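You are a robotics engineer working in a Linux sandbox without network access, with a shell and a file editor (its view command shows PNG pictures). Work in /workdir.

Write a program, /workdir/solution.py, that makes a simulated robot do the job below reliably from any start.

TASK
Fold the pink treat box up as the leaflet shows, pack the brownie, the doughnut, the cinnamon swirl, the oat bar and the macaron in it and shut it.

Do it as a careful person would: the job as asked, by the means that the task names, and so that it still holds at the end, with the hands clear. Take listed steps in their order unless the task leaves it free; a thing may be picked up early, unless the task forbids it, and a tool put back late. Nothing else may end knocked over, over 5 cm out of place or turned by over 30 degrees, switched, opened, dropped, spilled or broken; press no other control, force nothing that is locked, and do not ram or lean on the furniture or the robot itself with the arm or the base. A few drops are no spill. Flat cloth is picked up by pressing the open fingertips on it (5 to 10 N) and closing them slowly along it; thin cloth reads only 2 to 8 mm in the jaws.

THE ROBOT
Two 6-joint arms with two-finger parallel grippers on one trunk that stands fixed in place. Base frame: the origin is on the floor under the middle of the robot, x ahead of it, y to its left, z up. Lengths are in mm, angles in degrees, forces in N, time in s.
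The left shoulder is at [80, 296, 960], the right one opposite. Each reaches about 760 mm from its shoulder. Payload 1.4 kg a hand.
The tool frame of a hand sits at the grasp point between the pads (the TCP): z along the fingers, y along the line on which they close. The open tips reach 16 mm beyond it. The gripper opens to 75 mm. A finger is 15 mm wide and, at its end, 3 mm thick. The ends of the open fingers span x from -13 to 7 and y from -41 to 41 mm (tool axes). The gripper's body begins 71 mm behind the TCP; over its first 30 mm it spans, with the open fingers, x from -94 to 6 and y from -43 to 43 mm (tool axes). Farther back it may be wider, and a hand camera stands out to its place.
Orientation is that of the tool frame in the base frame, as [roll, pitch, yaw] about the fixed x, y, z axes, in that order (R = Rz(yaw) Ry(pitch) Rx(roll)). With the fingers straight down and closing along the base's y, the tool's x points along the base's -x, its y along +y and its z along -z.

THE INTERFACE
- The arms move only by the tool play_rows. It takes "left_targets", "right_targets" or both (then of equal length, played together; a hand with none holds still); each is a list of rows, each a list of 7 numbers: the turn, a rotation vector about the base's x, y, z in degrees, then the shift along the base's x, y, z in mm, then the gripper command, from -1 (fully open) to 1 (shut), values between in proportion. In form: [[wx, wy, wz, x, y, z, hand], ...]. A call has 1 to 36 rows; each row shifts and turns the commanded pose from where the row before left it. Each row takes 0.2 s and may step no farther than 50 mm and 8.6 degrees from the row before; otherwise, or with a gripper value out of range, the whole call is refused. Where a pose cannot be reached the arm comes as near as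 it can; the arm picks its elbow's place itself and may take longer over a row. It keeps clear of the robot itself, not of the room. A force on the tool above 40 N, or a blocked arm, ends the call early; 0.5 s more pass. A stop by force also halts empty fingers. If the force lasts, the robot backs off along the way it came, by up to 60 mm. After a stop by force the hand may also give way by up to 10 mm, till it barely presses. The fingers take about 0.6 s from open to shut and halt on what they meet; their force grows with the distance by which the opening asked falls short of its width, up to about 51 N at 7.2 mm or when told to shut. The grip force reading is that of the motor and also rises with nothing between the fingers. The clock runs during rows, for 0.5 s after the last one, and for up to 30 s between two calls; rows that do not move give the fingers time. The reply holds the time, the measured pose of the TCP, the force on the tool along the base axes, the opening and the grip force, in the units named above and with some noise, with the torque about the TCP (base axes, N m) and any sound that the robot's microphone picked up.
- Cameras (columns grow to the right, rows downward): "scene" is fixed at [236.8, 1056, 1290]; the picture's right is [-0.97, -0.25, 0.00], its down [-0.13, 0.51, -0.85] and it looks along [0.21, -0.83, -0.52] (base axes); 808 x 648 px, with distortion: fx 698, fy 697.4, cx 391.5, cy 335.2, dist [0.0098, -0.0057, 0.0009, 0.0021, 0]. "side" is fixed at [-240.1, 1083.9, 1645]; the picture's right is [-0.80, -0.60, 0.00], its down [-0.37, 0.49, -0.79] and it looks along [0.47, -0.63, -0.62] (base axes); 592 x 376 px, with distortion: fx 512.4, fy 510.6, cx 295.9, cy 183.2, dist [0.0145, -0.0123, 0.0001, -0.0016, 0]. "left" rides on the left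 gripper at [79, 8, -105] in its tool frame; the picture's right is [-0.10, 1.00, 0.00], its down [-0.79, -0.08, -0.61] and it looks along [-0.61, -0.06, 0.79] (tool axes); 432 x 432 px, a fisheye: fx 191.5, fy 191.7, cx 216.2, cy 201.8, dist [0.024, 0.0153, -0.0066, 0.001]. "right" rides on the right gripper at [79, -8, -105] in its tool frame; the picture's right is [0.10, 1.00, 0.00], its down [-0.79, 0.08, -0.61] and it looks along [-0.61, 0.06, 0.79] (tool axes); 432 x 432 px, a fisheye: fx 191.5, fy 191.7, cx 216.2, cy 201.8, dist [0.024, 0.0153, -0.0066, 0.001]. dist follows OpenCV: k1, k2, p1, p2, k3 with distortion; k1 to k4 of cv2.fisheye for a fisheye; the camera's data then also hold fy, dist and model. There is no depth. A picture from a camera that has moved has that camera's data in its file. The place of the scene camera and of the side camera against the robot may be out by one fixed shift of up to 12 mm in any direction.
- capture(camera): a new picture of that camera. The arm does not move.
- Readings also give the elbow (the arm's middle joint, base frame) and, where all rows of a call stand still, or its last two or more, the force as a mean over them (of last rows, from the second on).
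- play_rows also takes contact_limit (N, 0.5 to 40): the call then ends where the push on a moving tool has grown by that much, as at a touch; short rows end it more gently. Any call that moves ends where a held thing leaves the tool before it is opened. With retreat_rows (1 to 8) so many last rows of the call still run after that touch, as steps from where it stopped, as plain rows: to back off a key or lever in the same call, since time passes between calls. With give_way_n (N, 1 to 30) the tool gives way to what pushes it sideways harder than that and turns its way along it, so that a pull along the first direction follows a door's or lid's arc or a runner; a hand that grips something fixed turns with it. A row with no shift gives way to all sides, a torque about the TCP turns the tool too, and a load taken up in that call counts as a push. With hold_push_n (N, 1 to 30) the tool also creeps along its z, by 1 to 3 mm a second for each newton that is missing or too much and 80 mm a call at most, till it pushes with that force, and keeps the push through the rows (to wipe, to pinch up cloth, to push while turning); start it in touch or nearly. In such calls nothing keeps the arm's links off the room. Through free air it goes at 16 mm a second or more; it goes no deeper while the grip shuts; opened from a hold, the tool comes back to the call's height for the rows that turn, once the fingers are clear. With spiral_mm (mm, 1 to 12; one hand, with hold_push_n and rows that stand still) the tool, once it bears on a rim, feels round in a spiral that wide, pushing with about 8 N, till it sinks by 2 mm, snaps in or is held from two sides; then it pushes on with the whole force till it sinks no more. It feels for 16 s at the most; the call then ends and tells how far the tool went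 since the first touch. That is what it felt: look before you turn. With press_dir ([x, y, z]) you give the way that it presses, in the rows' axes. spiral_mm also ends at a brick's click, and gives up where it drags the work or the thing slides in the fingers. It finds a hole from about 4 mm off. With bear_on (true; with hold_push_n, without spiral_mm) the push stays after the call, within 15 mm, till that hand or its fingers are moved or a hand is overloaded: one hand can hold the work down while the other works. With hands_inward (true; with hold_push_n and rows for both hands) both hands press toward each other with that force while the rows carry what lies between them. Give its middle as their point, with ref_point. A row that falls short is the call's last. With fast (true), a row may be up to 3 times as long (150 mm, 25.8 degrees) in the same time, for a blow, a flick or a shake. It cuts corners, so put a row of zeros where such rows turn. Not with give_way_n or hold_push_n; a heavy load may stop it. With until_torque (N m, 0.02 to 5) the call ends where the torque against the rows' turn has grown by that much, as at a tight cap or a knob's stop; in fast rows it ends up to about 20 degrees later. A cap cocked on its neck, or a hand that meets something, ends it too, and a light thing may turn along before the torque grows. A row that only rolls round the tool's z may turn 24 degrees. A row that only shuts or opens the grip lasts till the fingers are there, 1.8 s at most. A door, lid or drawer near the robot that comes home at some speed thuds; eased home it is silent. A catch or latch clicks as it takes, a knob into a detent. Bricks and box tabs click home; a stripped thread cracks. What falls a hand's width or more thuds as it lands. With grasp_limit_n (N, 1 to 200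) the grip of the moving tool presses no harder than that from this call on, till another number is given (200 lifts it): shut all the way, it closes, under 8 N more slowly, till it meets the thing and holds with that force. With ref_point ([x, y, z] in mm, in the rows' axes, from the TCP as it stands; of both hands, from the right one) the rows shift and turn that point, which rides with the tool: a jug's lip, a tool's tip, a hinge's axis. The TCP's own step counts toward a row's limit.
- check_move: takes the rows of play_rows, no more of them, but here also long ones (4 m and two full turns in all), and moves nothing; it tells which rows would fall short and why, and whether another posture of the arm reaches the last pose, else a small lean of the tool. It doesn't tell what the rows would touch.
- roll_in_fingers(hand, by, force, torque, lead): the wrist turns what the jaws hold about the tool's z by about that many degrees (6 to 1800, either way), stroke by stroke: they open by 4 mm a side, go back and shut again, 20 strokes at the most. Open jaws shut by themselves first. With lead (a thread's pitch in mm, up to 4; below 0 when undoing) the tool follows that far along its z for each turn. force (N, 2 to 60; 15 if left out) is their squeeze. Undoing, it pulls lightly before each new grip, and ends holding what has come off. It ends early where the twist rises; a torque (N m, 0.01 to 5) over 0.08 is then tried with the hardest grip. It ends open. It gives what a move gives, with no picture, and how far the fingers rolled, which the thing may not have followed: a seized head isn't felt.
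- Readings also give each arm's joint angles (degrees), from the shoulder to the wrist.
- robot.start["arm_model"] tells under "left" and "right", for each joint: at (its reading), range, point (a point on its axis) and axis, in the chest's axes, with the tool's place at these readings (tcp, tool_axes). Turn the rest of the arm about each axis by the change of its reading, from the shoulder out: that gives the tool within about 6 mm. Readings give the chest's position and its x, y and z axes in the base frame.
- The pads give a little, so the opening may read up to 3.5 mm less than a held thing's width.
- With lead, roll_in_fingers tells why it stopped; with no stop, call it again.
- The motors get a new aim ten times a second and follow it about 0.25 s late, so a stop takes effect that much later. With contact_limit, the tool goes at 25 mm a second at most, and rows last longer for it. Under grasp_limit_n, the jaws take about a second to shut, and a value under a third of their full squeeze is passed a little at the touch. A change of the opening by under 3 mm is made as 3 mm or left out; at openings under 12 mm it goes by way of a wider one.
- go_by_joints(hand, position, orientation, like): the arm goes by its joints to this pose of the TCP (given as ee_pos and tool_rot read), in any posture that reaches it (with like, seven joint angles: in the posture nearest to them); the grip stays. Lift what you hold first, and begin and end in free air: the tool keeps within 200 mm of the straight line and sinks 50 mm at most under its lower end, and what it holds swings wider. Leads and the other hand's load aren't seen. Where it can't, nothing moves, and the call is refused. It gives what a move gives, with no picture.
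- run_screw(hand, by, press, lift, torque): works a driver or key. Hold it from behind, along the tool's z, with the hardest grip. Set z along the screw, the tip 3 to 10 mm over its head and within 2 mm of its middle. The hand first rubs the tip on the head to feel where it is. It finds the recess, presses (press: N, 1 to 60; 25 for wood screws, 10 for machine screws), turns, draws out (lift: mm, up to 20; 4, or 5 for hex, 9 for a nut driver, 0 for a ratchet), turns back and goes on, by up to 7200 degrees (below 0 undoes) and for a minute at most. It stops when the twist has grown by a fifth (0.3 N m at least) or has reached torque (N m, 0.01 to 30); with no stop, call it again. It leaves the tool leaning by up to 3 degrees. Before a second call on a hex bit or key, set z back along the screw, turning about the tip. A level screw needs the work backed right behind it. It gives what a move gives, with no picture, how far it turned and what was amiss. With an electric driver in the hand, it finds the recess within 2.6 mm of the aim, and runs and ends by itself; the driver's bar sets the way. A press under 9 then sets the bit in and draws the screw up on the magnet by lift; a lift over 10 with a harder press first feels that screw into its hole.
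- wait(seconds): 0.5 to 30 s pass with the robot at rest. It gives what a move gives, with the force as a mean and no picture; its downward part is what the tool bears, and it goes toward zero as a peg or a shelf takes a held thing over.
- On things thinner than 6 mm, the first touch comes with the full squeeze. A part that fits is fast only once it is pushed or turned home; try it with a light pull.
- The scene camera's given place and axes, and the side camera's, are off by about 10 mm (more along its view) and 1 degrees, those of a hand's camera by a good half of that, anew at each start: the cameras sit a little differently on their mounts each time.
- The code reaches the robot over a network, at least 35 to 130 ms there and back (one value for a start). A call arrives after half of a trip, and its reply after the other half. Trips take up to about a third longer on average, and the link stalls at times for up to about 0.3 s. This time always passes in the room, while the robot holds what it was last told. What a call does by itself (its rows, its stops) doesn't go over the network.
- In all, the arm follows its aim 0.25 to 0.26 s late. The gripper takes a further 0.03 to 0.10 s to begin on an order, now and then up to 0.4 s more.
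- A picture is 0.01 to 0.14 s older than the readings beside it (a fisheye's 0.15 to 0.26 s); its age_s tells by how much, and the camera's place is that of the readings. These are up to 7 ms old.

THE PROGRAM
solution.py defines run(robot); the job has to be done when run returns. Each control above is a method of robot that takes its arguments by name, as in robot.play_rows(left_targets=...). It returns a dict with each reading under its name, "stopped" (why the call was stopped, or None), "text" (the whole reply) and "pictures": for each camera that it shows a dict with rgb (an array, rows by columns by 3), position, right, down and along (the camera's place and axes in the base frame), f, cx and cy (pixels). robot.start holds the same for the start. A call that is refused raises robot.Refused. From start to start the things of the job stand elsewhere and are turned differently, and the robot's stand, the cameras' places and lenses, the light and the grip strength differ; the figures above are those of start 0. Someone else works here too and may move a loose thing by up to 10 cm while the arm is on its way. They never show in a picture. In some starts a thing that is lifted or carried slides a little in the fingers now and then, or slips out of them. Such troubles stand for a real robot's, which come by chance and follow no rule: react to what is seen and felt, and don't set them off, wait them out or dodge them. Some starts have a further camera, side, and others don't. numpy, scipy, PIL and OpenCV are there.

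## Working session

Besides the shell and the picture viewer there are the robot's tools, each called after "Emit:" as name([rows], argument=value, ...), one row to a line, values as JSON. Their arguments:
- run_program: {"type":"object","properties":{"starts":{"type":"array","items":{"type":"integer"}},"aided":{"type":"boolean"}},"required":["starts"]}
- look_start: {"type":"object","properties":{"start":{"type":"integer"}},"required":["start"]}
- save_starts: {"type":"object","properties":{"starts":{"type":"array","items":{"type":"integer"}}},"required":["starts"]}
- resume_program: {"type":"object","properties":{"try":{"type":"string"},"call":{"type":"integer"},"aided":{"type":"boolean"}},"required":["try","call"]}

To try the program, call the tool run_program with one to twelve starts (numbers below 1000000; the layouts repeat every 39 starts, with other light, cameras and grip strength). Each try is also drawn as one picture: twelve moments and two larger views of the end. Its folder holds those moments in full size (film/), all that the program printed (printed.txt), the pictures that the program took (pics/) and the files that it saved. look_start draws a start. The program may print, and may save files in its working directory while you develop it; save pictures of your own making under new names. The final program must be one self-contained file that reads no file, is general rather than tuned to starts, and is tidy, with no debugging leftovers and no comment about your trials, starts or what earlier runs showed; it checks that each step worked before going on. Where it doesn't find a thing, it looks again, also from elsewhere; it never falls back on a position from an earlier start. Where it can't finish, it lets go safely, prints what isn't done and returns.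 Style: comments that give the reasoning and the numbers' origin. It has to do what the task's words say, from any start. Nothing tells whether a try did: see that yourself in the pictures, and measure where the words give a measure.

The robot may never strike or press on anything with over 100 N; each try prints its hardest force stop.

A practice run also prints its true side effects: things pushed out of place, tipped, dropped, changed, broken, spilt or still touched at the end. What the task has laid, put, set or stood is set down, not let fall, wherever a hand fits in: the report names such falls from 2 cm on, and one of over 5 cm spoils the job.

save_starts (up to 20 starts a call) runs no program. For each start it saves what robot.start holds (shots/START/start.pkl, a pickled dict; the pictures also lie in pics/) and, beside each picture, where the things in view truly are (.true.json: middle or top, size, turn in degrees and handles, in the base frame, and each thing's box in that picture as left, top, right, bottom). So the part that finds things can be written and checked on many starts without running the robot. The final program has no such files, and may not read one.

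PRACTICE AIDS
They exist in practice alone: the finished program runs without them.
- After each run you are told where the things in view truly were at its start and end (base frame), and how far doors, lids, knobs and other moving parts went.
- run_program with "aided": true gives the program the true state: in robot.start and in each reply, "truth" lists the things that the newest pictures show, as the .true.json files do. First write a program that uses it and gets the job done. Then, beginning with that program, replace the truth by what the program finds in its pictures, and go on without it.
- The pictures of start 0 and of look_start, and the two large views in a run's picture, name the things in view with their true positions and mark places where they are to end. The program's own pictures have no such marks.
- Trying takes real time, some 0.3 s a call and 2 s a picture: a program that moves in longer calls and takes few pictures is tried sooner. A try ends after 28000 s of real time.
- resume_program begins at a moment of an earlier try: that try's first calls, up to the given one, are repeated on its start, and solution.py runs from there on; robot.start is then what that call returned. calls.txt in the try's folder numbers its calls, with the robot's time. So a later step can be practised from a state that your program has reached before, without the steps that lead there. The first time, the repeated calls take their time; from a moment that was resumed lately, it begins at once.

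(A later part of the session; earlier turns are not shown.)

```bash
cd /workdir; tools/lg 129_start3 19 DONE;  tools/lg 129_start3 20 | cut -c1-135; tools/lg 129_start27 19 DONE; tools/lg 129_start27 20 | cut -c1-135 | head -32; grep -n "F[-0-9]*,[-0-9]*,[2-4][0-9]" runs/129_start27/log.txt | tail -3 | cut -c1-140; grep -c "" runs/129_start27/log.txt
```

```text
## 129_start3
1501 DONE pack treat 5 of 5 RS=90 LS=89 RBE=88 LBE=88 RFE=90 LFE=90 FW=90 WT=88 IW=91 BW=27 RW=99 LW=96 FL=47 387,152,1 m(2,55,15/-1) c(60,37,14/157) 
## 129_start30
1393 DONE pack treat 5 of 5 RS=89 LS=89 RBE=82 LBE=88 RFE=90 LFE=90 FW=90 WT=87 IW=92 BW=24 LID=6 RW=97 LW=97 FL=46 387,153,0 m(0,44,15/171) c(51,34,1
## 129_start3
1502 == 20 shut the lid (call 943)
1514 look l bring+18 #113 d2 n106 a0.98 z1.5 err 6.6,-2.9,-0.2
1516 look l bring+18 #114 d2 n60 a0.98 z2.1 err 7.0,-2.1,0.3
1520 m l bring+19 p97,-0,32 e0,-0,-0 F0,1,0 g2.4/25 | 380,155,2
1521 m l bring+20 p97,-0,32 e0,-0,-0 F-1,0,-1 g2.4/25 | 380,155,2
1524 m l carry+4 p96,-56,33 e2,-0,1 F-4,3,0 g2.4/25 | 381,103,0
1526 m l bring+22 p97,0,73 e0,0,-2 F2,-1,-0 g40.5/0 | 381,104,0
1527 look l bring+23 #115 d5 n37 a0.98 z0.7 err 4.0,-4.0,0.0
1533 look l swing_over+18 #116 d4 n152 a0.97 z2.2 err 4.3,-0.2,-0.3
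1535 look l swing_over+18 #117 d1 n144 a0.97 z0.6 err 4.1,0.2,-0.6
1544 look r swing_over+21 #118 d8 n133 a0.97 z-1.3 err 2.4,-7.4,-0.2
1548 look r swing_over+21 #119 d3 n110 a0.94 z-2.4 err 5.7,-6.4,-0.6
1550 m r swing_over+22 p1,-80,33 e-1,0,0 F-1,-1,0 g0.0/44 | 382,104,0
1554 m l swing_over+25 p0,123,164 e0,4,-3 F2,2,-1 g0.0/40 | 382,104,0 LID=7 FL=57
1555 m l swing_over+27 p-1,82,126 e-1,2,-0 F-1,1,0 g0.0/40 | 382,104,0 BW=86
1560 m l swing_over+29 p1,44,79 e0,-6,4 F1,-1,3 g0.0/40 | 382,102,0 BW=90 LID=61
1562 m r tuck+10 p-0,-146,102 e-2,1,0 F2,0,-2 g0.0/45 | 382,102,0
1563 look r tuck+11 #120 d8 n165 a0.93 z-6.3 err 4.2,-2.1,-0.6 BW=90(90) LID=61(61) FL=58(56)
1566 m r tuck+12 p2,-106,97 e0,1,2 F-2,-2,-0 g0.0/45 | 382,102,0
1567 look r tuck+13 #121 d5 n87 a0.96 z-0.2 err 3.1,-7.1,-0.2 BW=92(90) LID=61(61) FL=58(56)
1571 m r tuck+17 p-1,-62,66 e-4,-10,-7 F-1,-2,-1 g0.0/44 | 382,102,0 LID=63 FL=92
1572 m r tuck+20 p-0,-62,66 e-4,-10,-7 F1,-0,-1 g0.0/45 | 382,102,0
1574 m r tuck+20 p-0,-60,67 e-5,-12,-8 F-2,-3,-2 g0.0/44 | 382,102,0 BW=88
1575 m r tuck+25 p2,-52,53 e-2,-5,-3 F-1,-1,1 g0.0/44 | 382,104,0 BW=85 LID=69 FL=98
1580 m l tuck+26 p-1,8,72 e-2,2,9 F-0,10,16 g0.0/40 | 381,86,1 BW=90 LID=72 FL=113
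1582 m r tuck+28 p2,-111,112 e0,2,0 F1,0,-1 g0.0/44 | 380,85,1 LID=79 FL=97
1593 m l press_home+2 p-6,-30,64 e-6,9,12 F1,5,24 g0.0/40 | 376,58,8
1601 m l press_home+4 p-7,-30,142 e-1,-0,-2 F1,-0,-1 g0.0/40 | 376,58,8 BW=87 FL=93
1612 look r look_from_front+3 #122 d44 n205 a0.93 z-2.1 err 5.1,-5.7,-1.1 BW=97(87) LID=83(81) FL=88(93)
1618 DONE shut the lid RS=90 LS=89 RBE=89 LBE=89 RFE=90 LFE=90 FW=90 WT=88 IW=91 BW=87 LID=81 RW=100 LW=95 FL=93 381,52,7 m(3,56,15/-2)
1618 FINISHED
## 129_start30
1395 == 20 shut the lid (call 902)
1406 look l bring+18 #122 d1 n36 a0.98 z0.2 err -14.2,1.9,0.0
1409 look l bring+18 #123 d1 n14 a0.98 z0.0 err -14.2,1.9,0.0
1410 m l bring+19 p96,-1,31 e-0,-1,-1 F3,-2,-2 g24.6/0 | 401,151,0
1411 m l bring+20 p97,-1,32 e1,-1,-0 F2,-0,-0 g9.4/0 | 401,151,0
1412 m l bring+20 p97,-1,31 e1,-1,-1 F3,-2,2 g2.4/26 | 401,152,0
1413 m l bring+20 p97,-0,31 e1,-0,-1 F1,-1,1 g2.4/26 | 401,152,0
1416 m l carry+4 p97,-53,33 e-0,-0,1 F-4,4,-0 g2.4/26 | 402,104,-2
1418 m l bring+22 p98,-0,72 e-1,-0,-3 F0,0,-1 g40.3/0 | 402,104,-2
1419 look l bring+23 #124 d7 n12 a0.97 z-0.0 err -14.0,-4.0,2.0
1424 look l swing_over+18 #125 d9 n193 a0.97 z-1.6 err -13.8,5.0,1.7
1427 look l swing_over+18 #126 d2 n189 a0.98 z-1.7 err -14.6,6.9,1.6
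1434 look r swing_over+21 #127 d8 n97 a0.97 z-0.1 err -14.6,-1.3,0.9
1439 look r swing_over+21 #128 d3 n102 a0.97 z-2.4 err -13.5,1.8,0.5
1440 m r swing_over+22 p1,-81,32 e-1,-1,-1 F-2,-2,2 g0.0/46 | 402,106,-2
1443 m l swing_over+25 p-1,122,164 e-1,3,-3 F1,1,-1 g0.0/41 | 402,107,-2 LID=17 FL=56
1444 m l swing_over+27 p-1,82,127 e-1,3,0 F0,-0,1 g0.0/41 | 402,107,-2 BW=80
1449 m l swing_over+29 p0,48,79 e-1,-2,5 F-1,1,4 g0.0/41 | 403,105,-2 RBE=90 BW=90 LID=59
1451 m r tuck+10 p2,-147,101 e0,-0,-1 F0,0,-1 g0.0/46 | 403,105,-2
1452 look r tuck+11 #129 d8 n146 a0.89 z-1.4 err -14.0,3.0,0.0 BW=89(90) LID=61(59) FL=58(56)
1455 m r tuck+12 p2,-103,99 e1,1,1 F-2,-2,1 g0.0/46 | 403,105,-2
1456 look r tuck+13 #130 d4 n76 a0.97 z-0.4 err -13.4,-1.0,0.3 BW=89(90) LID=61(59) FL=58(56)
1461 m r tuck+17 p1,-59,67 e-3,-7,-5 F1,1,-1 g0.0/46 | 403,105,-2 BW=86 LID=66 FL=98
1462 m r tuck+20 p1,-59,67 e-3,-7,-6 F1,1,-1 g0.0/46 | 403,105,-2
1464 m r tuck+25 p2,-55,51 e-1,-4,-2 F-0,-2,2 g0.0/45 | 403,106,-2 LID=69
1469 m l tuck+26 p-3,13,70 e-4,7,8 F1,12,17 g0.0/41 | 402,88,-3 BW=90 LID=72 FL=112
1472 m r tuck+28 p3,-112,111 e1,0,-1 F1,0,-1 g0.0/45 | 401,80,-3 LID=78 FL=98
1482 m l press_home+2 p-0,-38,55 e-1,2,2 F0,1,3 g0.0/42 | 401,75,-3 LID=93 FL=87
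1491 m l press_home+4 p-0,-36,133 e0,1,-1 F1,0,-2 g0.0/42 | 401,75,-3
1502 look r look_from_front+3 #131 d27 n268 a0.98 z-2.0 err -12.2,2.4,-0.3 BW=88(89) LID=92(93) FL=88(87)
1507 DONE shut the lid RS=90 LS=90 RBE=90 LBE=90 RFE=90 LFE=90 FW=90 WT=87 IW=92 BW=89 LID=93 RW=97 LW=97 FL=87 389,77,-3 m(-0,45,15/17
1507 FINISHED
## 129_start27
1436 DONE pack treat 5 of 5 RS=90 LS=89 RBE=88 LBE=87 RFE=90 LFE=90 FW=90 WT=88 IW=91 BW=26 RW=99 LW=97 FL=45 383,144,1 m(-0,50,15/-47) c(56,37,14/-11
## 129_start27
1437 == 20 shut the lid (call 916)
1442 look l bring+18 #118 d1 n153 a0.98 z1.8 err -10.0,-0.4,0.2
1445 look l bring+18 #119 d1 n137 a0.98 z1.0 err -9.2,-0.7,0.5
1449 m l bring+19 p98,0,32 e1,0,0 F-3,1,0 g2.4/26 | 396,144,1
1450 m l bring+20 p98,0,32 e1,0,0 F-2,1,-1 g2.4/26 | 396,144,1
1453 m l carry+4 p96,-47,32 e0,-0,0 F2,-1,-1 g2.4/26 | 395,102,-1
1455 m l bring+22 p98,1,74 e0,1,-1 F-0,-0,-1 g40.5/0 | 394,102,-1
1456 look l bring+23 #120 d2 n113 a0.98 z2.8 err -8.0,-0.1,1.0
1461 look l swing_over+18 #121 d5 n192 a0.93 z1.6 err -11.0,5.0,0.2
1464 look l swing_over+18 #122 d2 n187 a0.93 z1.5 err -11.8,7.1,0.1
1471 look r swing_over+21 #123 d9 n108 a0.98 z-1.0 err -10.9,-1.5,0.5
1476 look r swing_over+21 #124 d3 n89 a0.96 z-0.7 err -7.5,-2.7,0.4
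1477 m r swing_over+22 p-1,-80,33 e-2,-1,0 F-1,-1,2 g0.0/36 | 394,102,-1
1482 m l swing_over+25 p1,120,165 e1,2,-3 F2,1,0 g0.0/35 | 395,102,-1 LID=7 FL=57
1484 m l swing_over+27 p-1,81,127 e-1,1,1 F1,1,1 g0.0/34 | 394,101,-1 BW=86
1489 m l swing_over+29 p1,45,81 e-1,-5,6 F-1,-1,4 g0.0/35 | 395,100,-1 BW=89 LID=58
1491 m r tuck+10 p0,-148,101 e-2,-0,-1 F0,0,-1 g0.0/37 | 395,100,-1 LBE=90
1492 look r tuck+11 #125 d6 n140 a0.90 z-2.3 err -9.3,-0.7,-0.1 BW=87(90) LID=62(58) FL=57(57)
1494 m r tuck+12 p1,-101,105 e-1,1,3 F-2,-3,0 g0.0/36 | 395,100,-1
1495 look r tuck+13 #126 d3 n33 a0.97 z0.2 err -9.3,-0.7,-0.1 BW=89(90) LID=58(58) FL=57(57)
1501 m r tuck+17 p0,-58,68 e-3,-6,-4 F-0,-1,0 g0.0/36 | 396,101,-1 BW=84 LID=68 FL=99
1502 m r tuck+20 p0,-58,68 e-3,-6,-4 F1,-1,0 g0.0/37 | 396,101,-1
1504 m r tuck+25 p3,-54,52 e-0,-3,-1 F-0,-2,2 g0.0/37 | 397,105,-1 FL=96
1509 m l tuck+26 p-1,7,70 e-2,2,7 F1,7,13 g0.0/35 | 395,90,-1 BW=90 LID=74 FL=114
1511 m r tuck+28 p3,-111,111 e2,2,-1 F1,-0,-1 g0.0/37 | 395,89,-1 LID=78 FL=98
1522 m l press_home+2 p-2,-34,64 e-3,5,11 F1,5,21 g0.0/36 | 393,57,-1
1530 m l press_home+4 p-2,-34,140 e-0,0,-3 F-0,-0,-0 g0.0/34 | 393,57,-1 BW=87 LID=81 FL=93
1542 look r look_from_front+3 #127 d44 n122 a0.93 z-2.1 err -8.1,-1.4,-0.2 BW=93(87) LID=80(81) FL=88(93)
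1548 PRINT shut the lid: the lid stands at only 80 degrees
1561 look l swing_over+18 #128 d5 n294 a0.97 z-1.2 err -5.5,-5.3,0.5 BW=83(87) LID=85(81) FL=88(93)
1564 look l swing_over+18 #129 d1 n296 a0.97 z-1.0 err -5.5,-4.7,0.5 BW=83(87) LID=85(81) FL=88(93)
508:1062   m l press_wall_top+20 p-4,-72,49 e2,14,18 F1,-1,30 g0.0/39 | 398,138,1
509:1064   m l press_wall_top+20 p-4,-72,49 e3,14,19 F1,-1,30 g0.0/39 | 398,138,1
744:1522   m l press_home+2 p-2,-34,64 e-3,5,11 F1,5,21 g0.0/36 | 393,57,-1
784
```

```bash
cd /workdir; ls; ls src; cat src/8c_shut.py; cat tools/build.py; ls dev
```

```text
dev
log.txt
out
pics
runs
shots
solution.py
solution_v6_final.py
solution_v7_final.py
solution_v8_final.py
src
src_v1
src_v2
src_v3
src_v4
src_v5
src_v6
src_v7
src_v8
src_v9
start0
tools
1_geom.py
2_blank.py
3_calib.py
4_arm.py
5_box.py
6_fold.py
7_walls.py
8a_treats.py
8b_pack.py
8c_shut.py
9_job.py


# ------------------------------------------------------------------------------- shutting

class Lid:
    """Shuts the lid.  The left hand pushes it from behind; the right hand first keeps the box
    from sliding away and then serves as a shoehorn for the flap."""

    HORN = vec(7, 0, 16)            # the corner of the right fingertips that is lowest when canted

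    def __init__(self, box, left, right):
        self.box, self.left, self.right = box, left, right
        self.back = Hinge(box, left, (0, 79), 90,
                          [(-20, 150, 70), (-40, 10, 160), (-40, 0, 100), (0, -130, 56)])
        self.front = Hinge(box, right, (-5, 79), -90,
                           [(-45, 160, 35), (5, 190, 76), (-28, 141, 48)], CANTS[4:])

    def pushing(self, angle, r, lean, force=0.0, wall=90.0, off=0.0):
        """The left fingertips on the lid's back, r from its hinge."""
        normal = polar(wall + angle - 90)
        spot = 53.2 * polar(wall) + r * polar(wall + angle) + (CARD + off) * normal + (0, CARD / 2)
        return self.back.at(lean, *spot, TIP, *force * normal[::-1]), 0

    def horn(self, lean, u, z, force=0.0):
        return self.front.at(lean, u, z, self.HORN, 0, force), 0

    def swing_over(self):
        """Raise the lid and hold it 30 degrees short of shut."""
        box, left, right = self.box, self.left, self.right

        def under(wall, angle, lean, depth, off=0.0):
            """The side of the fingers against the lid's far edge, that far up from their tips."""
            edge = 53.2 * polar(wall) + 149.3 * polar(wall + angle)
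            spot = edge - depth * polar(lean + 90) + (finger_thickness(depth) + off) * polar(lean)
            return self.back.at(lean, *spot), 0

        def behind():
            wall, angle = box.angles["back wall"], box.angles["lid"]
            return (under(wall, angle, -20, 40, 40) if wall + angle < 65
                    else self.pushing(angle, 115, -40, 0, wall, 30))[0]

        # From behind the lid the camera would see only its shadowed side, so it looks from above.
        # After an earlier go the lid may stand upright, 200 mm high.
        height = 165 if box.angles["lid"] < 10 else 235
        box.approach(left, lambda: left.above(behind(), height), 0, height)
        wall, angle = box.angles["back wall"], box.angles["lid"]
        left.travel(behind(), 0, height)
        self.front.approach(-45, 185, 40, self.HORN, 0, 90)
        right.follow([self.horn(-45, 157, 31)])
        box.expect({"back wall": (48, 20, 90), "lid": (35, 0, 70)})     # if it has to be let go
        if wall + angle < 65:
            left.follow([under(wall + (75 - wall - angle) * k, angle, -20 - 20 * k, 40 - 10 * k)
                         for k in np.linspace(0, 1, 10)], pace=20)
        left.follow([self.pushing(angle, 115, -40), self.pushing(angle, 70, -40, 1.5)], pace=20)
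        box.pose = box.pose @ shift(0, -6, 0)       # it has slid up to the right hand
        left.follow([self.pushing(a, 70 + 0.7 * a, a / 6 - 40, 2.5 - a / 50)
                     for a in np.linspace(angle + 5, 56, 12)]
                    # Back toward the hinge, to leave room; the crease takes 150 N mm.
                    + [self.pushing(56, r, -30, 150 / r) for r in np.linspace(110, 35, 8)], pace=12)

    def tuck(self):
        """Bend the flap under, and let it slide down the right fingers into the box."""
        box, left, right = self.box, self.left, self.right

        def flap_edge():
            angle = box.angles["back wall"] + box.angles["lid"]
            return ((53.2 * polar(box.angles["back wall"]) + 147.8 * polar(angle)
                     + 44 * polar(angle + box.angles["flap"])) * (-1, 1) + (0, CARD / 2))

        box.expect({"back wall": (88, 84, 90), "lid": (62, 45, 75), "flap": (57, 30, 80)})
        right.follow([self.horn(-45, 225, 45), self.horn(-35, 225, 100)])
        box.look(right)
        right.follow([self.horn(-10, *flap_edge() + (30, 0)), self.horn(5, *flap_edge() + (18, -12))])
        box.look(right)
        # The fingers sink as the flap's edge does, or it would jam against them like a pawl.  They
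        # pass 7 mm over the front wall, and end 9 mm inside it and 12 mm below its top.
        u, z = np.maximum(flap_edge() + (6, -12), 70)
        right.follow([self.horn(5 - 30 * k, u + (141 - u) * k, z + (64 - z) * k ** 0.8, 3.5 * k)
                      for k in np.linspace(0, 1, 16)], pace=6)
        for force in (3.5, 5, 6.5):
            right.follow([self.horn(-25, 141, 64, force)] * 3, pace=6)
            if self.front.where(self.HORN)[0] < 140:
                break
        else:
            raise Stopped("the flap does not bend under")
        right.follow([self.horn(-28, 139, 44, force)] * 3, pace=6)
        left.follow([self.pushing(a, r, -30, 4) for a, r in ((62, 50), (64, 65), (68, 70), (76, 74),
                                                            (83, 78), (83, 78))], pace=3)
        right.follow([self.horn(-35, 155, 70, 1), self.horn(-35, 190, 110)], pace=12)
        right.park()

    def press_home(self):
        left = self.left
        left.follow([self.pushing(a, r, -10, 3) for a, r in ((83, 100), (85, 120), (91, 120))], pace=4)
        left.link.wait(5)                           # the creases set meanwhile
        left.follow([(shift(0, 0, z) @ left.now, 0) for z in (10, 80)], pace=10)
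        left.park()

    def look_from_front(self):
        """From low before the box, a lid that has come up again stands out against the table."""
        self.right.travel(self.horn(-35, 225, 70)[0], 0, 100)
        self.box.look(self.right)
"""build.py [final | LAST [RESUME-prefix]]"""
import glob,sys
s=''.join(open(f).read() for f in sorted(glob.glob('/workdir/src/*.py'))); a=sys.argv[1:]
if a!=['final']: s+=open('/workdir/dev/hook.py').read()+f"LAST={a[0] if a else 99}; RESUME={(a[1] if a[1:] else '')!r}\n"
open('/workdir/solution.py','w').write(s); compile(s,'solution.py','exec'); print(s.count('\n'),'lines; longest',max(map(len,s.split('# ====')[0].split('\n'))))
__pycache__
bot.py
calib.py
cam.py
drops
exp_click.py
fold.py
fold2.py
fold3.py
hook.py
kin.py
model.py
pack.py
```

```bash
cd /workdir; cat src/9_job.py; cat tools/lg
```

```text
# -------------------------------------------------------------------------------- the job

# Calibration poses: how far from the arm's foot they are centred, then for each the hand's
# (yaw, lean, toward) and the fingertips' (ahead, left, height).  They spread all joint angles.
LOOKS = {
    "left": (340, [(0, 0, 0, -20, 30, 150), (80, 0, 0, 0, -40, 110), (80, 30, 0, 60, 20, 80),
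                   (0, 30, 90, 0, 100, 80), (0, 30, -90, 20, -70, 80), (-70, 20, 180, -20, 50, 90),
                   (-85, 25, 0, 90, 60, 80), (-85, 0, 0, 40, 20, 50)]),
    "right": (420, [(0, 0, 0, 0, -60, 130), (50, 0, 0, 20, -70, 110), (45, 25, -55, 60, -90, 90),
                    (0, 25, 0, 100, -40, 110), (0, 35, 0, 140, 10, 75), (-40, 30, -30, 90, -20, 75),
                    (-50, 25, 70, 50, 10, 90), (-50, 0, 0, 20, 20, 80)])}


class Job:
    """The steps of the job.  Each one raises Stopped unless it is seen to have worked."""

    def __init__(self, robot):
        self.link = Link(robot)
        self.left, self.right = Arm(self.link, "left"), Arm(self.link, "right")
        self.box = self.room = self.packer = None
        self.packing_y = 100                        # near enough for the right arm to fill the box

    def calibrate(self, arm, box_sigma):
        centre, looks = LOOKS[arm.side]
        azimuth = bearing(self.box.pose[:3, 3] - MOUNT[arm.side])
        frame, shots = planar(*MOUNT[arm.side][:2], azimuth, TABLE) @ shift(centre, 0, 0), []
        arm.anchor()
        for yaw, lean, toward, *spot in looks:
            options = [frame @ tool_at(hanging(k * yaw, k * lean, toward), spot)
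                       for k in (1, 0.85, 0.7, 0.5)]
            arm.travel(max(options, key=lambda T: min(5, arm.margin(T))), OPEN)
            self.link.wait(0.5)
            shots.append((self.link.capture(arm.side), arm.read))
        arm.calibration, self.box.pose = calibrate(arm.side, shots, self.box.pose,
                                                   self.box.angles, box_sigma)
        return [view for view, _ in shots]

    def survey(self):
        cameras = list(self.link.robot.start["pictures"])
        place = find_blank([self.link.capture(camera) for camera in cameras])
        if place is None:
            raise Stopped("the blank is not in sight")
        self.box = Box(self.link, place)
        views = self.calibrate(self.left, (40, 40, 5))
        self.left.park()
        views += [self.box.register(camera) for camera in cameras if camera not in MOUNT]
        self.room = Room([self.left.view(), self.right.view(), *views], self.box.pose)

    def draw_near(self, hinge):
        """Slide the box under a fingertip until the left hand can work at hinge(box)."""
        arm, box = self.left, self.box

        def ease(place):
            return hinge(Box(self.link, planar(*place, TABLE))).ease

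        for least in (4, 1, 1, 1):
            if ease(box.place) > least:
                return
            places = [box.place + (x, y, 0) for x in range(-180, 61, 20) for y in range(-80, 161, 20)
                      if box.place[0] + x > self.room.edge + 85]
            cost = self.room.crowding(places, box.angles) + norm(places - box.place) / 15
            goal = places[np.argmin(cost - [3 * ease(place) for place in places])]
            upright = hanging(bearing(box.pose[:3, 3] - MOUNT["left"]))
            R = arm.above(tool_at(upright, apply(box.pose, (0, 30, 0))), 60)[:3, :3]

            def spot(place, z):
                return tool_at(R, apply(planar(*place, TABLE), (0, 30, z)))

            box.approach(arm, lambda: spot(box.place, 60), 0)
            # 10 N of pressure; the table's friction then takes about 5.5 N to overcome.
            force = vec(*5.5 * polar(bearing(goal - box.place)), -10)
            route = self.room.route(box.place, goal, box.angles)
            arm.follow([(spot(box.place, 8), 0)]
                       + [(loaded("left", spot(box.place, 1), force * EZ), 0)] * 3
                       + [(loaded("left", spot(place, 1), force), 0) for place in route], pace=10)
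            arm.follow([(shift(0, 0, z) @ arm.now, 0) for z in (0, 5, 70)])
            box.pose = planar(*goal, TABLE)
            box.look(arm)
        raise Stopped("the blank does not slide")

    def carry(self, goal):
        """Slide the box to a place by the upright panel that the left hand holds."""
        arm, box = self.left, self.box
        grip = inv(box.pose) @ arm.target
        arm.follow([(planar(*place, TABLE) @ grip, 0)
                    for place in self.room.route(box.place, goal, box.angles)])
        box.pose = planar(*goal, TABLE)

    def bring(self, least_y, tolerance=(15, 25, 8), spot=None):
        """Move the box to its working place by its right side, unless it is there."""
        arm, box = self.left, self.box
        goal = self.room.place(box.angles, least_y, spot)

        def right_side(box):
            return Hinge(box, arm, (96.5, 0), 0, [(0, 0, 30), (0, 0, 70)])

        for slack in (1, 1.5, 2, 3):
            if (np.abs(box.place - goal) / tolerance < slack).all():
                return
            self.right.park()
            self.draw_near(right_side)
            hinge = right_side(box)
            hinge.way_round = max((1, -1), key=lambda way: min(
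                arm.margin(planar(*place, TABLE) @ tool_at(hanging(90 * way), (96.5, 0, 30)))
                for place in (box.place, goal)))
            u = 40 * cos(box.angles["right side"])
            hinge.approach(0, u, 70, TIP, 40, 115)
            arm.follow([(hinge.at(0, u, 32), 40), (hinge.at(0, 0, 32), 0)], squeeze=25)
            arm.check_grip("right side", *ONE_LAYER)
            self.carry(goal)
            arm.follow([(hinge.at(0, u, z), 40) for z in (32, 32, 32, 75)], squeeze=200)
            box.look(arm)
        raise Stopped("the box does not come to its working place")

    def fold_flap(self, name, least_y, top, seconds):
        """Fold a flap from flat.  One that points at the robot is lifted farther out."""
        flap, near = Flap(self.box, self.left, name), name.startswith("left")
        if flap.angle:                              # an earlier go has bent it: see how far
            flap.approach(0, 0, 80, TIP, OPEN)
        if flap.angle < 18:
            if near:
                self.bring(least_y, (6, 40, 3), flap.edge)
            flap.lift()
        flap.pinch()
        if near:
            self.carry(self.room.place({**self.box.angles, name: 90}, least_y))
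        flap.overfold(top, seconds)
        return flap

    def fold_side(self, name):
        if name == "right side":
            self.draw_near(lambda box: Flap(box, self.left, name))
        else:
            self.bring(190)
        self.fold_flap(name, 190, 136, 6)
        self.box.check(name, 65)

    def calibrate_right(self):
        self.bring(190)
        self.left.park()
        self.calibrate(self.right, (0.5, 0.5, 0.1))
        self.right.park()

    def lift_inner_wall(self):
        self.bring(190)
        if self.box.angles["inner wall"] < 18:      # much steeper, it would not lift the front wall
            Flap(self.box, self.left, "inner wall").lift()

    def fold_ear(self, name):
        # The farther out the table's edge keeps the box, the more it has to be before the arm.
        self.bring(190 + 2 * max(0, self.room.edge - 285), (20, 20, 10))
        if self.box.angles[name] < 78:              # else an earlier go was stopped only at its end
            fold_ear(self.box, self.left, name)
        self.box.check(name, 60)

    def raise_front(self):
        if self.box.angles["inner wall"] < 12:
            self.lift_inner_wall()
        self.bring(190, (25, 30, 12))
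        pin_base(self.box, self.left)
        raise_front_wall(self.box, self.right)
        self.right.park()
        self.left.move(shift(0, 15, 90) @ self.left.now)
        self.box.check("front wall", 25)

    def lock_front(self):
        box, left, right = self.box, self.left, self.right
        if box.angles["wall top"] > 80:             # a hand was stopped only after the click
            return
        self.bring(140)
        pin_base(box, left)
        hinge = Hinge(box, right, (-55, -79), -90, [(-35, 70, 80), (0, 0, 60), (0, 0, 17)], CANTS[3:])
        square = {name: 90 for name in PANELS if name.endswith(("side", "ear", "front wall"))}
        self.link.sounds, sprung = "", None
        try:
            roll_inner_wall(hinge)
            sprung = box.angles, box.ranges
            box.angles, box.ranges = {**box.angles, **square, "wall top": 55, "inner wall": 121}, {}
            left.follow([(shift(*box.pose[:3, :3] @ away) @ left.now, 0)
                         for away in ((0, 0, 8), (0, 25, 80), (65, 25, 80))])
            for y in (-75, -78, -72, -75):
                if press_wall_top(box, left, 70, y, hinge) and "click" in self.link.sounds:
                    break
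        finally:
            if "click" in self.link.sounds:
                box.angles.update({"wall top": 88, "inner wall": 92})
            elif sprung:
                box.angles, box.ranges = sprung
            rise = TABLE + 90 - apply(left.now, TIP)[2]
            left.follow([(shift(0, y, rise) @ left.now, 0) for y in (10, 130)])
            if hinge.where(TIP)[1] < 45:
                let_front_wall_go(hinge)
        right.park()
        if "click" not in self.link.sounds:
            raise Stopped("the tabs have not clicked")

    def fold_lid_part(self, name):
        self.bring(140, (20, 40, 10))
        if name == "flap":
            # Left at about 55 degrees, it keeps clear of the wings, and is tucked in later.
            self.fold_flap(name, 140, 108, 0)
            self.box.check(name, 35)
        else:
            self.fold_flap(name, 140, 125, 2).flatten(160 if name == "right wing" else 150)
            self.box.check(name, 72)

    def raise_back(self):
        self.bring(140, (20, 40, 10))
        # The tabs click 8 degrees short of home, and a grip on their wall eases them out by 4 to 7.
        press_wall_top(self.box, self.left, 0, -76)
        crease_back_wall(self.box, self.left)
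        press_wall_top(self.box, self.left, 0, -76)

    def pack(self):
        if self.packer and self.packer.hemmed_in():
            self.packing_y = self.box.place[1] + 50
            self.bring(self.packing_y)
        self.bring(self.packing_y, (45, 45, 20) if self.packer else (20, 20, 10))
        self.packer = self.packer or Packer(self.box, self.room, self.left, self.right)
        self.link.food = True
        self.packer.pack_one()

    def shut(self):
        box, lid = self.box, Lid(self.box, self.left, self.right)
        self.right.park()
        if box.angles["lid"] < 10:
            self.bring(100, (40, 40, 15))
        lid.swing_over()
        try:
            lid.tuck()
            lid.press_home()
        finally:
            box.expect({"back wall": (89, 35, 90), "lid": (91, 25, 93), "flap": (88, 30, 90)})
        lid.look_from_front()
        self.right.park()
        box.check("lid", 175 - box.angles["back wall"])

    def steps(self):
        """(what is done, method, arguments), in order."""
        return [("find the blank", self.survey),
                ("fold the right side", self.fold_side, "right side"),
                ("calibrate the right arm", self.calibrate_right),
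                ("fold the left side", self.fold_side, "left side"),
                ("lift the inner wall's edge", self.lift_inner_wall),
                *((f"fold the {where} ear", self.fold_ear, f"{where} ear")
                  for where in ("right front", "left front", "left back", "right back")),
                ("raise the front wall", self.raise_front),
                ("lock the front wall", self.lock_front),
                *((f"fold the lid's {name}", self.fold_lid_part, name)
                  for name in ("flap", "right wing", "left wing")),
                ("raise the back wall", self.raise_back),
                *((f"pack treat {i + 1} of 5", self.pack) for i in range(len(TREATS))),
                ("shut the lid", self.shut)]

    def clear_hands(self):
        for action in (Arm.withdraw, Arm.park):
            for arm in sorted((self.left, self.right), key=lambda a: -a.now[2, 3]):
                try:
                    action(arm)
                except Stopped as why:
                    print(why)

    def attempt(self, what, method, *arguments):
        """Try a step up to six times, and tell whether it has worked."""
        for retry in range(6):
            try:
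                if retry and self.room:
                    self.box.search(self.left.view())
                method(*arguments)
                return True
            except MISHAPS as why:
                print(f"{what}: {why}")
                self.clear_hands()
        return False


def run(robot):
    job = Job(robot)
    steps = job.steps()
    for i, step in enumerate(steps):
        if not job.attempt(*step):
            print("Not done:", ", ".join(what for what, *_ in steps[i:]))
            return
    print("The box is folded, packed and shut.")
#!/bin/bash
# lg run [step [pattern]] : without step, a summary
cd /workdir/runs; for f in $1*/log.txt; do echo "## ${f%/*}"
if [ -z "$2" ]; then grep -v "^[0-9]*   \|^[0-9]* == \| DONE " $f | cut -c1-150; grep " DONE " $f | tail -1
else awk -v k=$2 '$2=="=="{on=($3==k)} on' $f | grep -v "  t \|withdraw" | grep -E "${3:-.}" | sed 's/^\([0-9]*\)   /\1 /' | cut -c1-150; fi; done
```

```bash
cd /workdir; tools/lg 129_start3/ 20 2>/dev/null; awk '$2=="=="{on=($3==20)} on' runs/129_start3/log.txt | cut -c1-220; echo; awk '$2=="=="{on=($3==20)} on' runs/128_start5/log.txt | cut -c1-220
```

```text
## 129_start3/*
1502 == 20 shut the lid (call 943)
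1509   t r park+4 p-92,-553,190 e0,-1,0 F0,-0,-0 g75.1/0 | 379,156,1
1512   t l bring+18 p96,-0,116 e-0,-0,1 F-0,0,0 g40.1/0 | 379,156,1
1514   look l bring+18 #113 d2 n106 a0.98 z1.5 err 6.6,-2.9,-0.2
1515   t l bring+18 p96,-1,72 e-1,-1,2 F-1,0,1 g40.1/0 | 379,156,1
1516   look l bring+18 #114 d2 n60 a0.98 z2.1 err 7.0,-2.1,0.3
1520   m l bring+19 p97,-0,32 e0,-0,-0 F0,1,0 g2.4/25 | 380,155,2
1521   m l bring+20 p97,-0,32 e0,-0,-0 F-1,0,-1 g2.4/25 | 380,155,2
1524   m l carry+4 p96,-56,33 e2,-0,1 F-4,3,0 g2.4/25 | 381,103,0
1526   m l bring+22 p97,0,73 e0,0,-2 F2,-1,-0 g40.5/0 | 381,104,0
1527   look l bring+23 #115 d5 n37 a0.98 z0.7 err 4.0,-4.0,0.0
1532   t l swing_over+18 p-1,295,165 e-1,1,-0 F3,0,1 g0.0/40 | 381,104,0
1533   look l swing_over+18 #116 d4 n152 a0.97 z2.2 err 4.3,-0.2,-0.3
1534   t l swing_over+18 p-0,294,165 e-0,-0,0 F-2,-1,-0 g0.0/40 | 381,104,0
1535   look l swing_over+18 #117 d1 n144 a0.97 z0.6 err 4.1,0.2,-0.6
1537   t l swing_over+20 p-1,296,38 e-1,1,2 F-1,-1,1 g0.0/40 | 381,104,0
1542   t r swing_over+21 p-0,-105,91 e-2,3,1 F-3,-2,0 g0.0/44 | 381,104,0
1544   look r swing_over+21 #118 d8 n133 a0.97 z-1.3 err 2.4,-7.4,-0.2
1547   t r swing_over+21 p2,-109,41 e0,-1,-1 F-1,-0,1 g0.0/44 | 381,104,0
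1548   look r swing_over+21 #119 d3 n110 a0.94 z-2.4 err 5.7,-6.4,-0.6
1550   m r swing_over+22 p1,-80,33 e-1,0,0 F-1,-1,0 g0.0/44 | 382,104,0
1554   m l swing_over+25 p0,123,164 e0,4,-3 F2,2,-1 g0.0/40 | 382,104,0 LID=7 FL=57
1555   m l swing_over+27 p-1,82,126 e-1,2,-0 F-1,1,0 g0.0/40 | 382,104,0 BW=86
1560   m l swing_over+29 p1,44,79 e0,-6,4 F1,-1,3 g0.0/40 | 382,102,0 BW=90 LID=61
1562   m r tuck+10 p-0,-146,102 e-2,1,0 F2,0,-2 g0.0/45 | 382,102,0
1563   look r tuck+11 #120 d8 n165 a0.93 z-6.3 err 4.2,-2.1,-0.6 BW=90(90) LID=61(61) FL=58(56)
1566   m r tuck+12 p2,-106,97 e0,1,2 F-2,-2,-0 g0.0/45 | 382,102,0
1567   look r tuck+13 #121 d5 n87 a0.96 z-0.2 err 3.1,-7.1,-0.2 BW=92(90) LID=61(61) FL=58(56)
1571   m r tuck+17 p-1,-62,66 e-4,-10,-7 F-1,-2,-1 g0.0/44 | 382,102,0 LID=63 FL=92
1572   m r tuck+20 p-0,-62,66 e-4,-10,-7 F1,-0,-1 g0.0/45 | 382,102,0
1574   m r tuck+20 p-0,-60,67 e-5,-12,-8 F-2,-3,-2 g0.0/44 | 382,102,0 BW=88
1575   m r tuck+25 p2,-52,53 e-2,-5,-3 F-1,-1,1 g0.0/44 | 382,104,0 BW=85 LID=69 FL=98
1580   m l tuck+26 p-1,8,72 e-2,2,9 F-0,10,16 g0.0/40 | 381,86,1 BW=90 LID=72 FL=113
1582   m r tuck+28 p2,-111,112 e0,2,0 F1,0,-1 g0.0/44 | 380,85,1 LID=79 FL=97
1588   t r park+4 p-86,-493,189 e-2,2,-1 F2,-0,1 g74.5/0 | 380,84,1
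1593   m l press_home+2 p-6,-30,64 e-6,9,12 F1,5,24 g0.0/40 | 376,58,8
1601   m l press_home+4 p-7,-30,142 e-1,-0,-2 F1,-0,-1 g0.0/40 | 376,58,8 BW=87 FL=93
1605   t l park+4 p-66,344,210 e0,-0,-0 F-1,-0,-2 g75.1/0 | 376,58,8
1611   t r look_from_front+2 p1,-149,71 e-1,-2,-1 F2,1,-1 g0.0/44 | 376,58,8
1612   look r look_from_front+3 #122 d44 n205 a0.93 z-2.1 err 5.1,-5.7,-1.1 BW=97(87) LID=83(81) FL=88(93)
1618   t r park+4 p-136,-438,187 e-1,1,-3 F1,-0,1 g74.5/0 | 376,58,8
1618 DONE shut the lid RS=90 LS=89 RBE=89 LBE=89 RFE=90 LFE=90 FW=90 WT=88 IW=91 BW=87 LID=81 RW=100 LW=95 FL=93 381,52,7 m(3,56,15/-2) c(61,37,14/156) d(-57,36,14/-132) o(48,-24,14/-182) b(-46,-16,17/-180)
1618 FINISHED

1615 == 20 shut the lid (call 1104)
1620   t r park+4 p-84,-508,188 e-2,-1,-2 F2,-0,1 g75.0/0 | 377,110,-1
1622   t l swing_over+18 p-2,295,166 e-2,-1,1 F-3,-1,-1 g0.0/45 | 377,110,-1
1623   look l swing_over+18 #156 d5 n218 a0.98 z-0.0 err 8.8,0.9,0.3
1624   t l swing_over+18 p-1,296,166 e-1,-1,1 F-2,-1,-0 g0.0/45 | 377,110,-1
1625   look l swing_over+18 #157 d1 n224 a0.98 z-0.4 err 9.2,1.7,0.4
1627   t l swing_over+20 p0,295,33 e0,-1,1 F-1,-1,1 g0.0/44 | 377,110,-1
1631   t r swing_over+21 p2,-106,92 e1,2,2 F-2,-2,0 g0.0/42 | 377,110,-1
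1632   look r swing_over+21 #158 d8 n129 a0.98 z-1.1 err 7.9,-6.2,0.6
1636   t r swing_over+21 p2,-107,43 e0,0,1 F-0,0,1 g0.0/41 | 377,110,-1
1637   look r swing_over+21 #159 d2 n91 a0.94 z-1.1 err 7.5,-5.9,-0.1
1638   m r swing_over+22 p-0,-80,34 e-2,-1,1 F-3,-3,2 g0.0/41 | 377,110,-1
1642   m l swing_over+25 p1,122,164 e1,4,-3 F3,3,-1 g0.0/44 | 377,110,-1 LID=7 FL=58
1644   m l swing_over+27 p-1,82,126 e-1,3,-0 F-0,1,2 g0.0/45 | 377,110,-1 BW=87
1649   m l swing_over+29 p1,45,80 e-0,-6,5 F-0,1,4 g0.0/45 | 377,109,-1 RBE=90 LBE=90 BW=90 LID=60
1651   m r tuck+10 p1,-147,101 e-1,0,-1 F0,-0,-2 g0.0/41 | 377,109,-1
1652   look r tuck+11 #160 d8 n159 a0.94 z-3.3 err 7.8,-3.4,0.4 BW=91(90) LID=61(61) FL=59(58)
1652 PRINT shut the lid: TEST look tuck+11
1653   m r withdraw+7 p-1,-156,104 e1,1,-0 F1,1,-1 g0.0/41 | 377,109,-1
1655   m r withdraw+8 p-17,-182,162 e0,-1,-2 F-1,0,-0 g0.0/42 | 377,109,-1
1657   m r withdraw+9 p-17,-251,162 e-1,1,0 F-1,-2,-1 g0.0/41 | 377,109,-1
1658   m l withdraw+7 p1,39,82 e0,-1,-0 F-2,2,1 g0.0/44 | 377,109,-1 LID=58
1660   m l withdraw+8 p2,62,145 e1,-0,-1 F0,-1,-1 g0.0/44 | 377,107,-1 BW=70 LID=42
1661   m l withdraw+9 p2,133,146 e1,1,1 F-3,1,-1 g0.0/44 | 377,107,-1 RBE=88 BW=52 LID=35
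1664   t r park+4 p-78,-508,191 e1,-1,1 F1,-0,1 g75.0/0 | 377,107,-1
1666   t l park+4 p-64,334,207 e4,1,-3 F2,1,-0 g74.8/0 | 377,107,-1 BW=48 LID=33
1670   t l swing_over+18 p-0,163,236 e-0,-1,1 F2,-1,1 g0.0/40 | 377,107,-1
1671   look l swing_over+18 #161 d4 n214 a0.95 z1.4 err 10.5,0.8,0.3 BW=42(48) LID=41(33) FL=56(58)
1673   t l swing_over+18 p-1,165,235 e-1,-1,0 F-2,0,-2 g0.0/40 | 377,107,-1
1674   look l swing_over+18 #162 d0 n207 a0.94 z1.2 err 10.0,0.9,0.3 BW=45(48) LID=37(33) FL=59(58)
1676   t l swing_over+20 p-1,167,149 e-1,1,1 F-0,-0,1 g0.0/41 | 377,107,-1
1681   t r swing_over+21 p2,-106,91 e-0,2,1 F-2,-1,1 g0.0/39 | 377,107,-1
1682   look r swing_over+21 #163 d6 n88 a0.95 z-1.8 err 9.4,-5.5,0.2 BW=44(48) LID=37(33) FL=59(58)
1686   t r swing_over+21 p3,-108,42 e1,-1,0 F0,0,1 g0.0/40 | 377,107,-1
1687   look r swing_over+21 #164 d4 n74 a0.96 z-0.2 err 7.5,-6.2,-0.9 BW=47(48) LID=37(33) FL=59(58)
1688   m r swing_over+22 p1,-81,32 e-1,-1,-0 F-1,-0,2 g0.0/38 | 377,107,-1
1691   m l swing_over+27 p1,38,114 e0,-0,2 F1,-0,2 g0.0/40 | 377,107,-1 BW=83 LID=50
1696   m l swing_over+29 p0,48,78 e-1,-2,4 F-0,0,4 g0.0/41 | 377,107,-1 BW=89 LID=63
1698   m r tuck+10 p1,-147,102 e-1,0,-0 F1,1,-1 g0.0/39 | 377,107,-1
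1699   look r tuck+11 #165 d9 n174 a0.94 z-4.0 err 7.7,-3.1,-0.1 BW=93(89) LID=59(63) FL=58(58)
1701   m r tuck+12 p1,-110,93 e-1,0,1 F-2,-3,0 g0.0/39 | 377,107,-1
1702   look r tuck+13 #166 d2 n66 a0.97 z-1.3 err 8.3,-4.5,-0.1 BW=89(90) LID=63(62) FL=59(58)
1707   m r tuck+17 p1,-62,67 e-3,-10,-6 F-1,-2,-2 g0.0/38 | 377,107,-1 FL=99
1708   m r tuck+20 p1,-62,67 e-3,-10,-6 F-0,-2,-0 g0.0/39 | 377,107,-1
1710   m r tuck+25 p2,-56,52 e-1,-5,-1 F-0,-1,2 g0.0/39 | 378,109,-1 BW=85 LID=71
1714   m l tuck+26 p-2,9,70 e-3,4,8 F1,9,18 g0.0/40 | 377,95,-1 BW=90 LID=75 FL=113
1716   m r tuck+28 p3,-112,111 e1,1,-1 F1,2,-1 g0.0/39 | 377,94,-1 RBE=90 LID=81 FL=96
1722   t r park+4 p-76,-505,188 e-0,-1,-2 F2,-1,1 g75.0/0 | 377,94,-1
1727   m l press_home+2 p-0,-38,55 e-1,1,2 F-1,1,2 g0.0/41 | 377,90,-1 LID=92 FL=88
1735   m l press_home+4 p-0,-38,133 e0,0,-2 F-0,0,-0 g0.0/41 | 377,90,-1
1739   t l park+4 p-70,337,209 e2,0,-1 F0,0,1 g75.0/0 | 377,90,-1 BW=88
1745   t r look_from_front+2 p1,-149,71 e-1,-1,-1 F0,1,-1 g0.0/39 | 377,90,-1
1746   look r look_from_front+3 #167 d16 n255 a0.98 z-4.2 err 8.7,-3.6,-0.5 BW=88(88) LID=92(93) FL=88(87)
1752   t r park+4 p-75,-488,190 e-3,0,0 F1,-1,0 g75.0/0 | 377,90,-1
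1752 DONE shut the lid RS=90 LS=89 RBE=90 LBE=90 RFE=90 LFE=90 FW=90 WT=88 IW=91 BW=88 LID=93 RW=98 LW=93 FL=87 386,86,-1 m(2,65,15/1) c(58,41,14/-50) d(-53,39,14/47) o(36,-23,14/-2) b(-48,-21,17/-1)
1752 FINISHED
```

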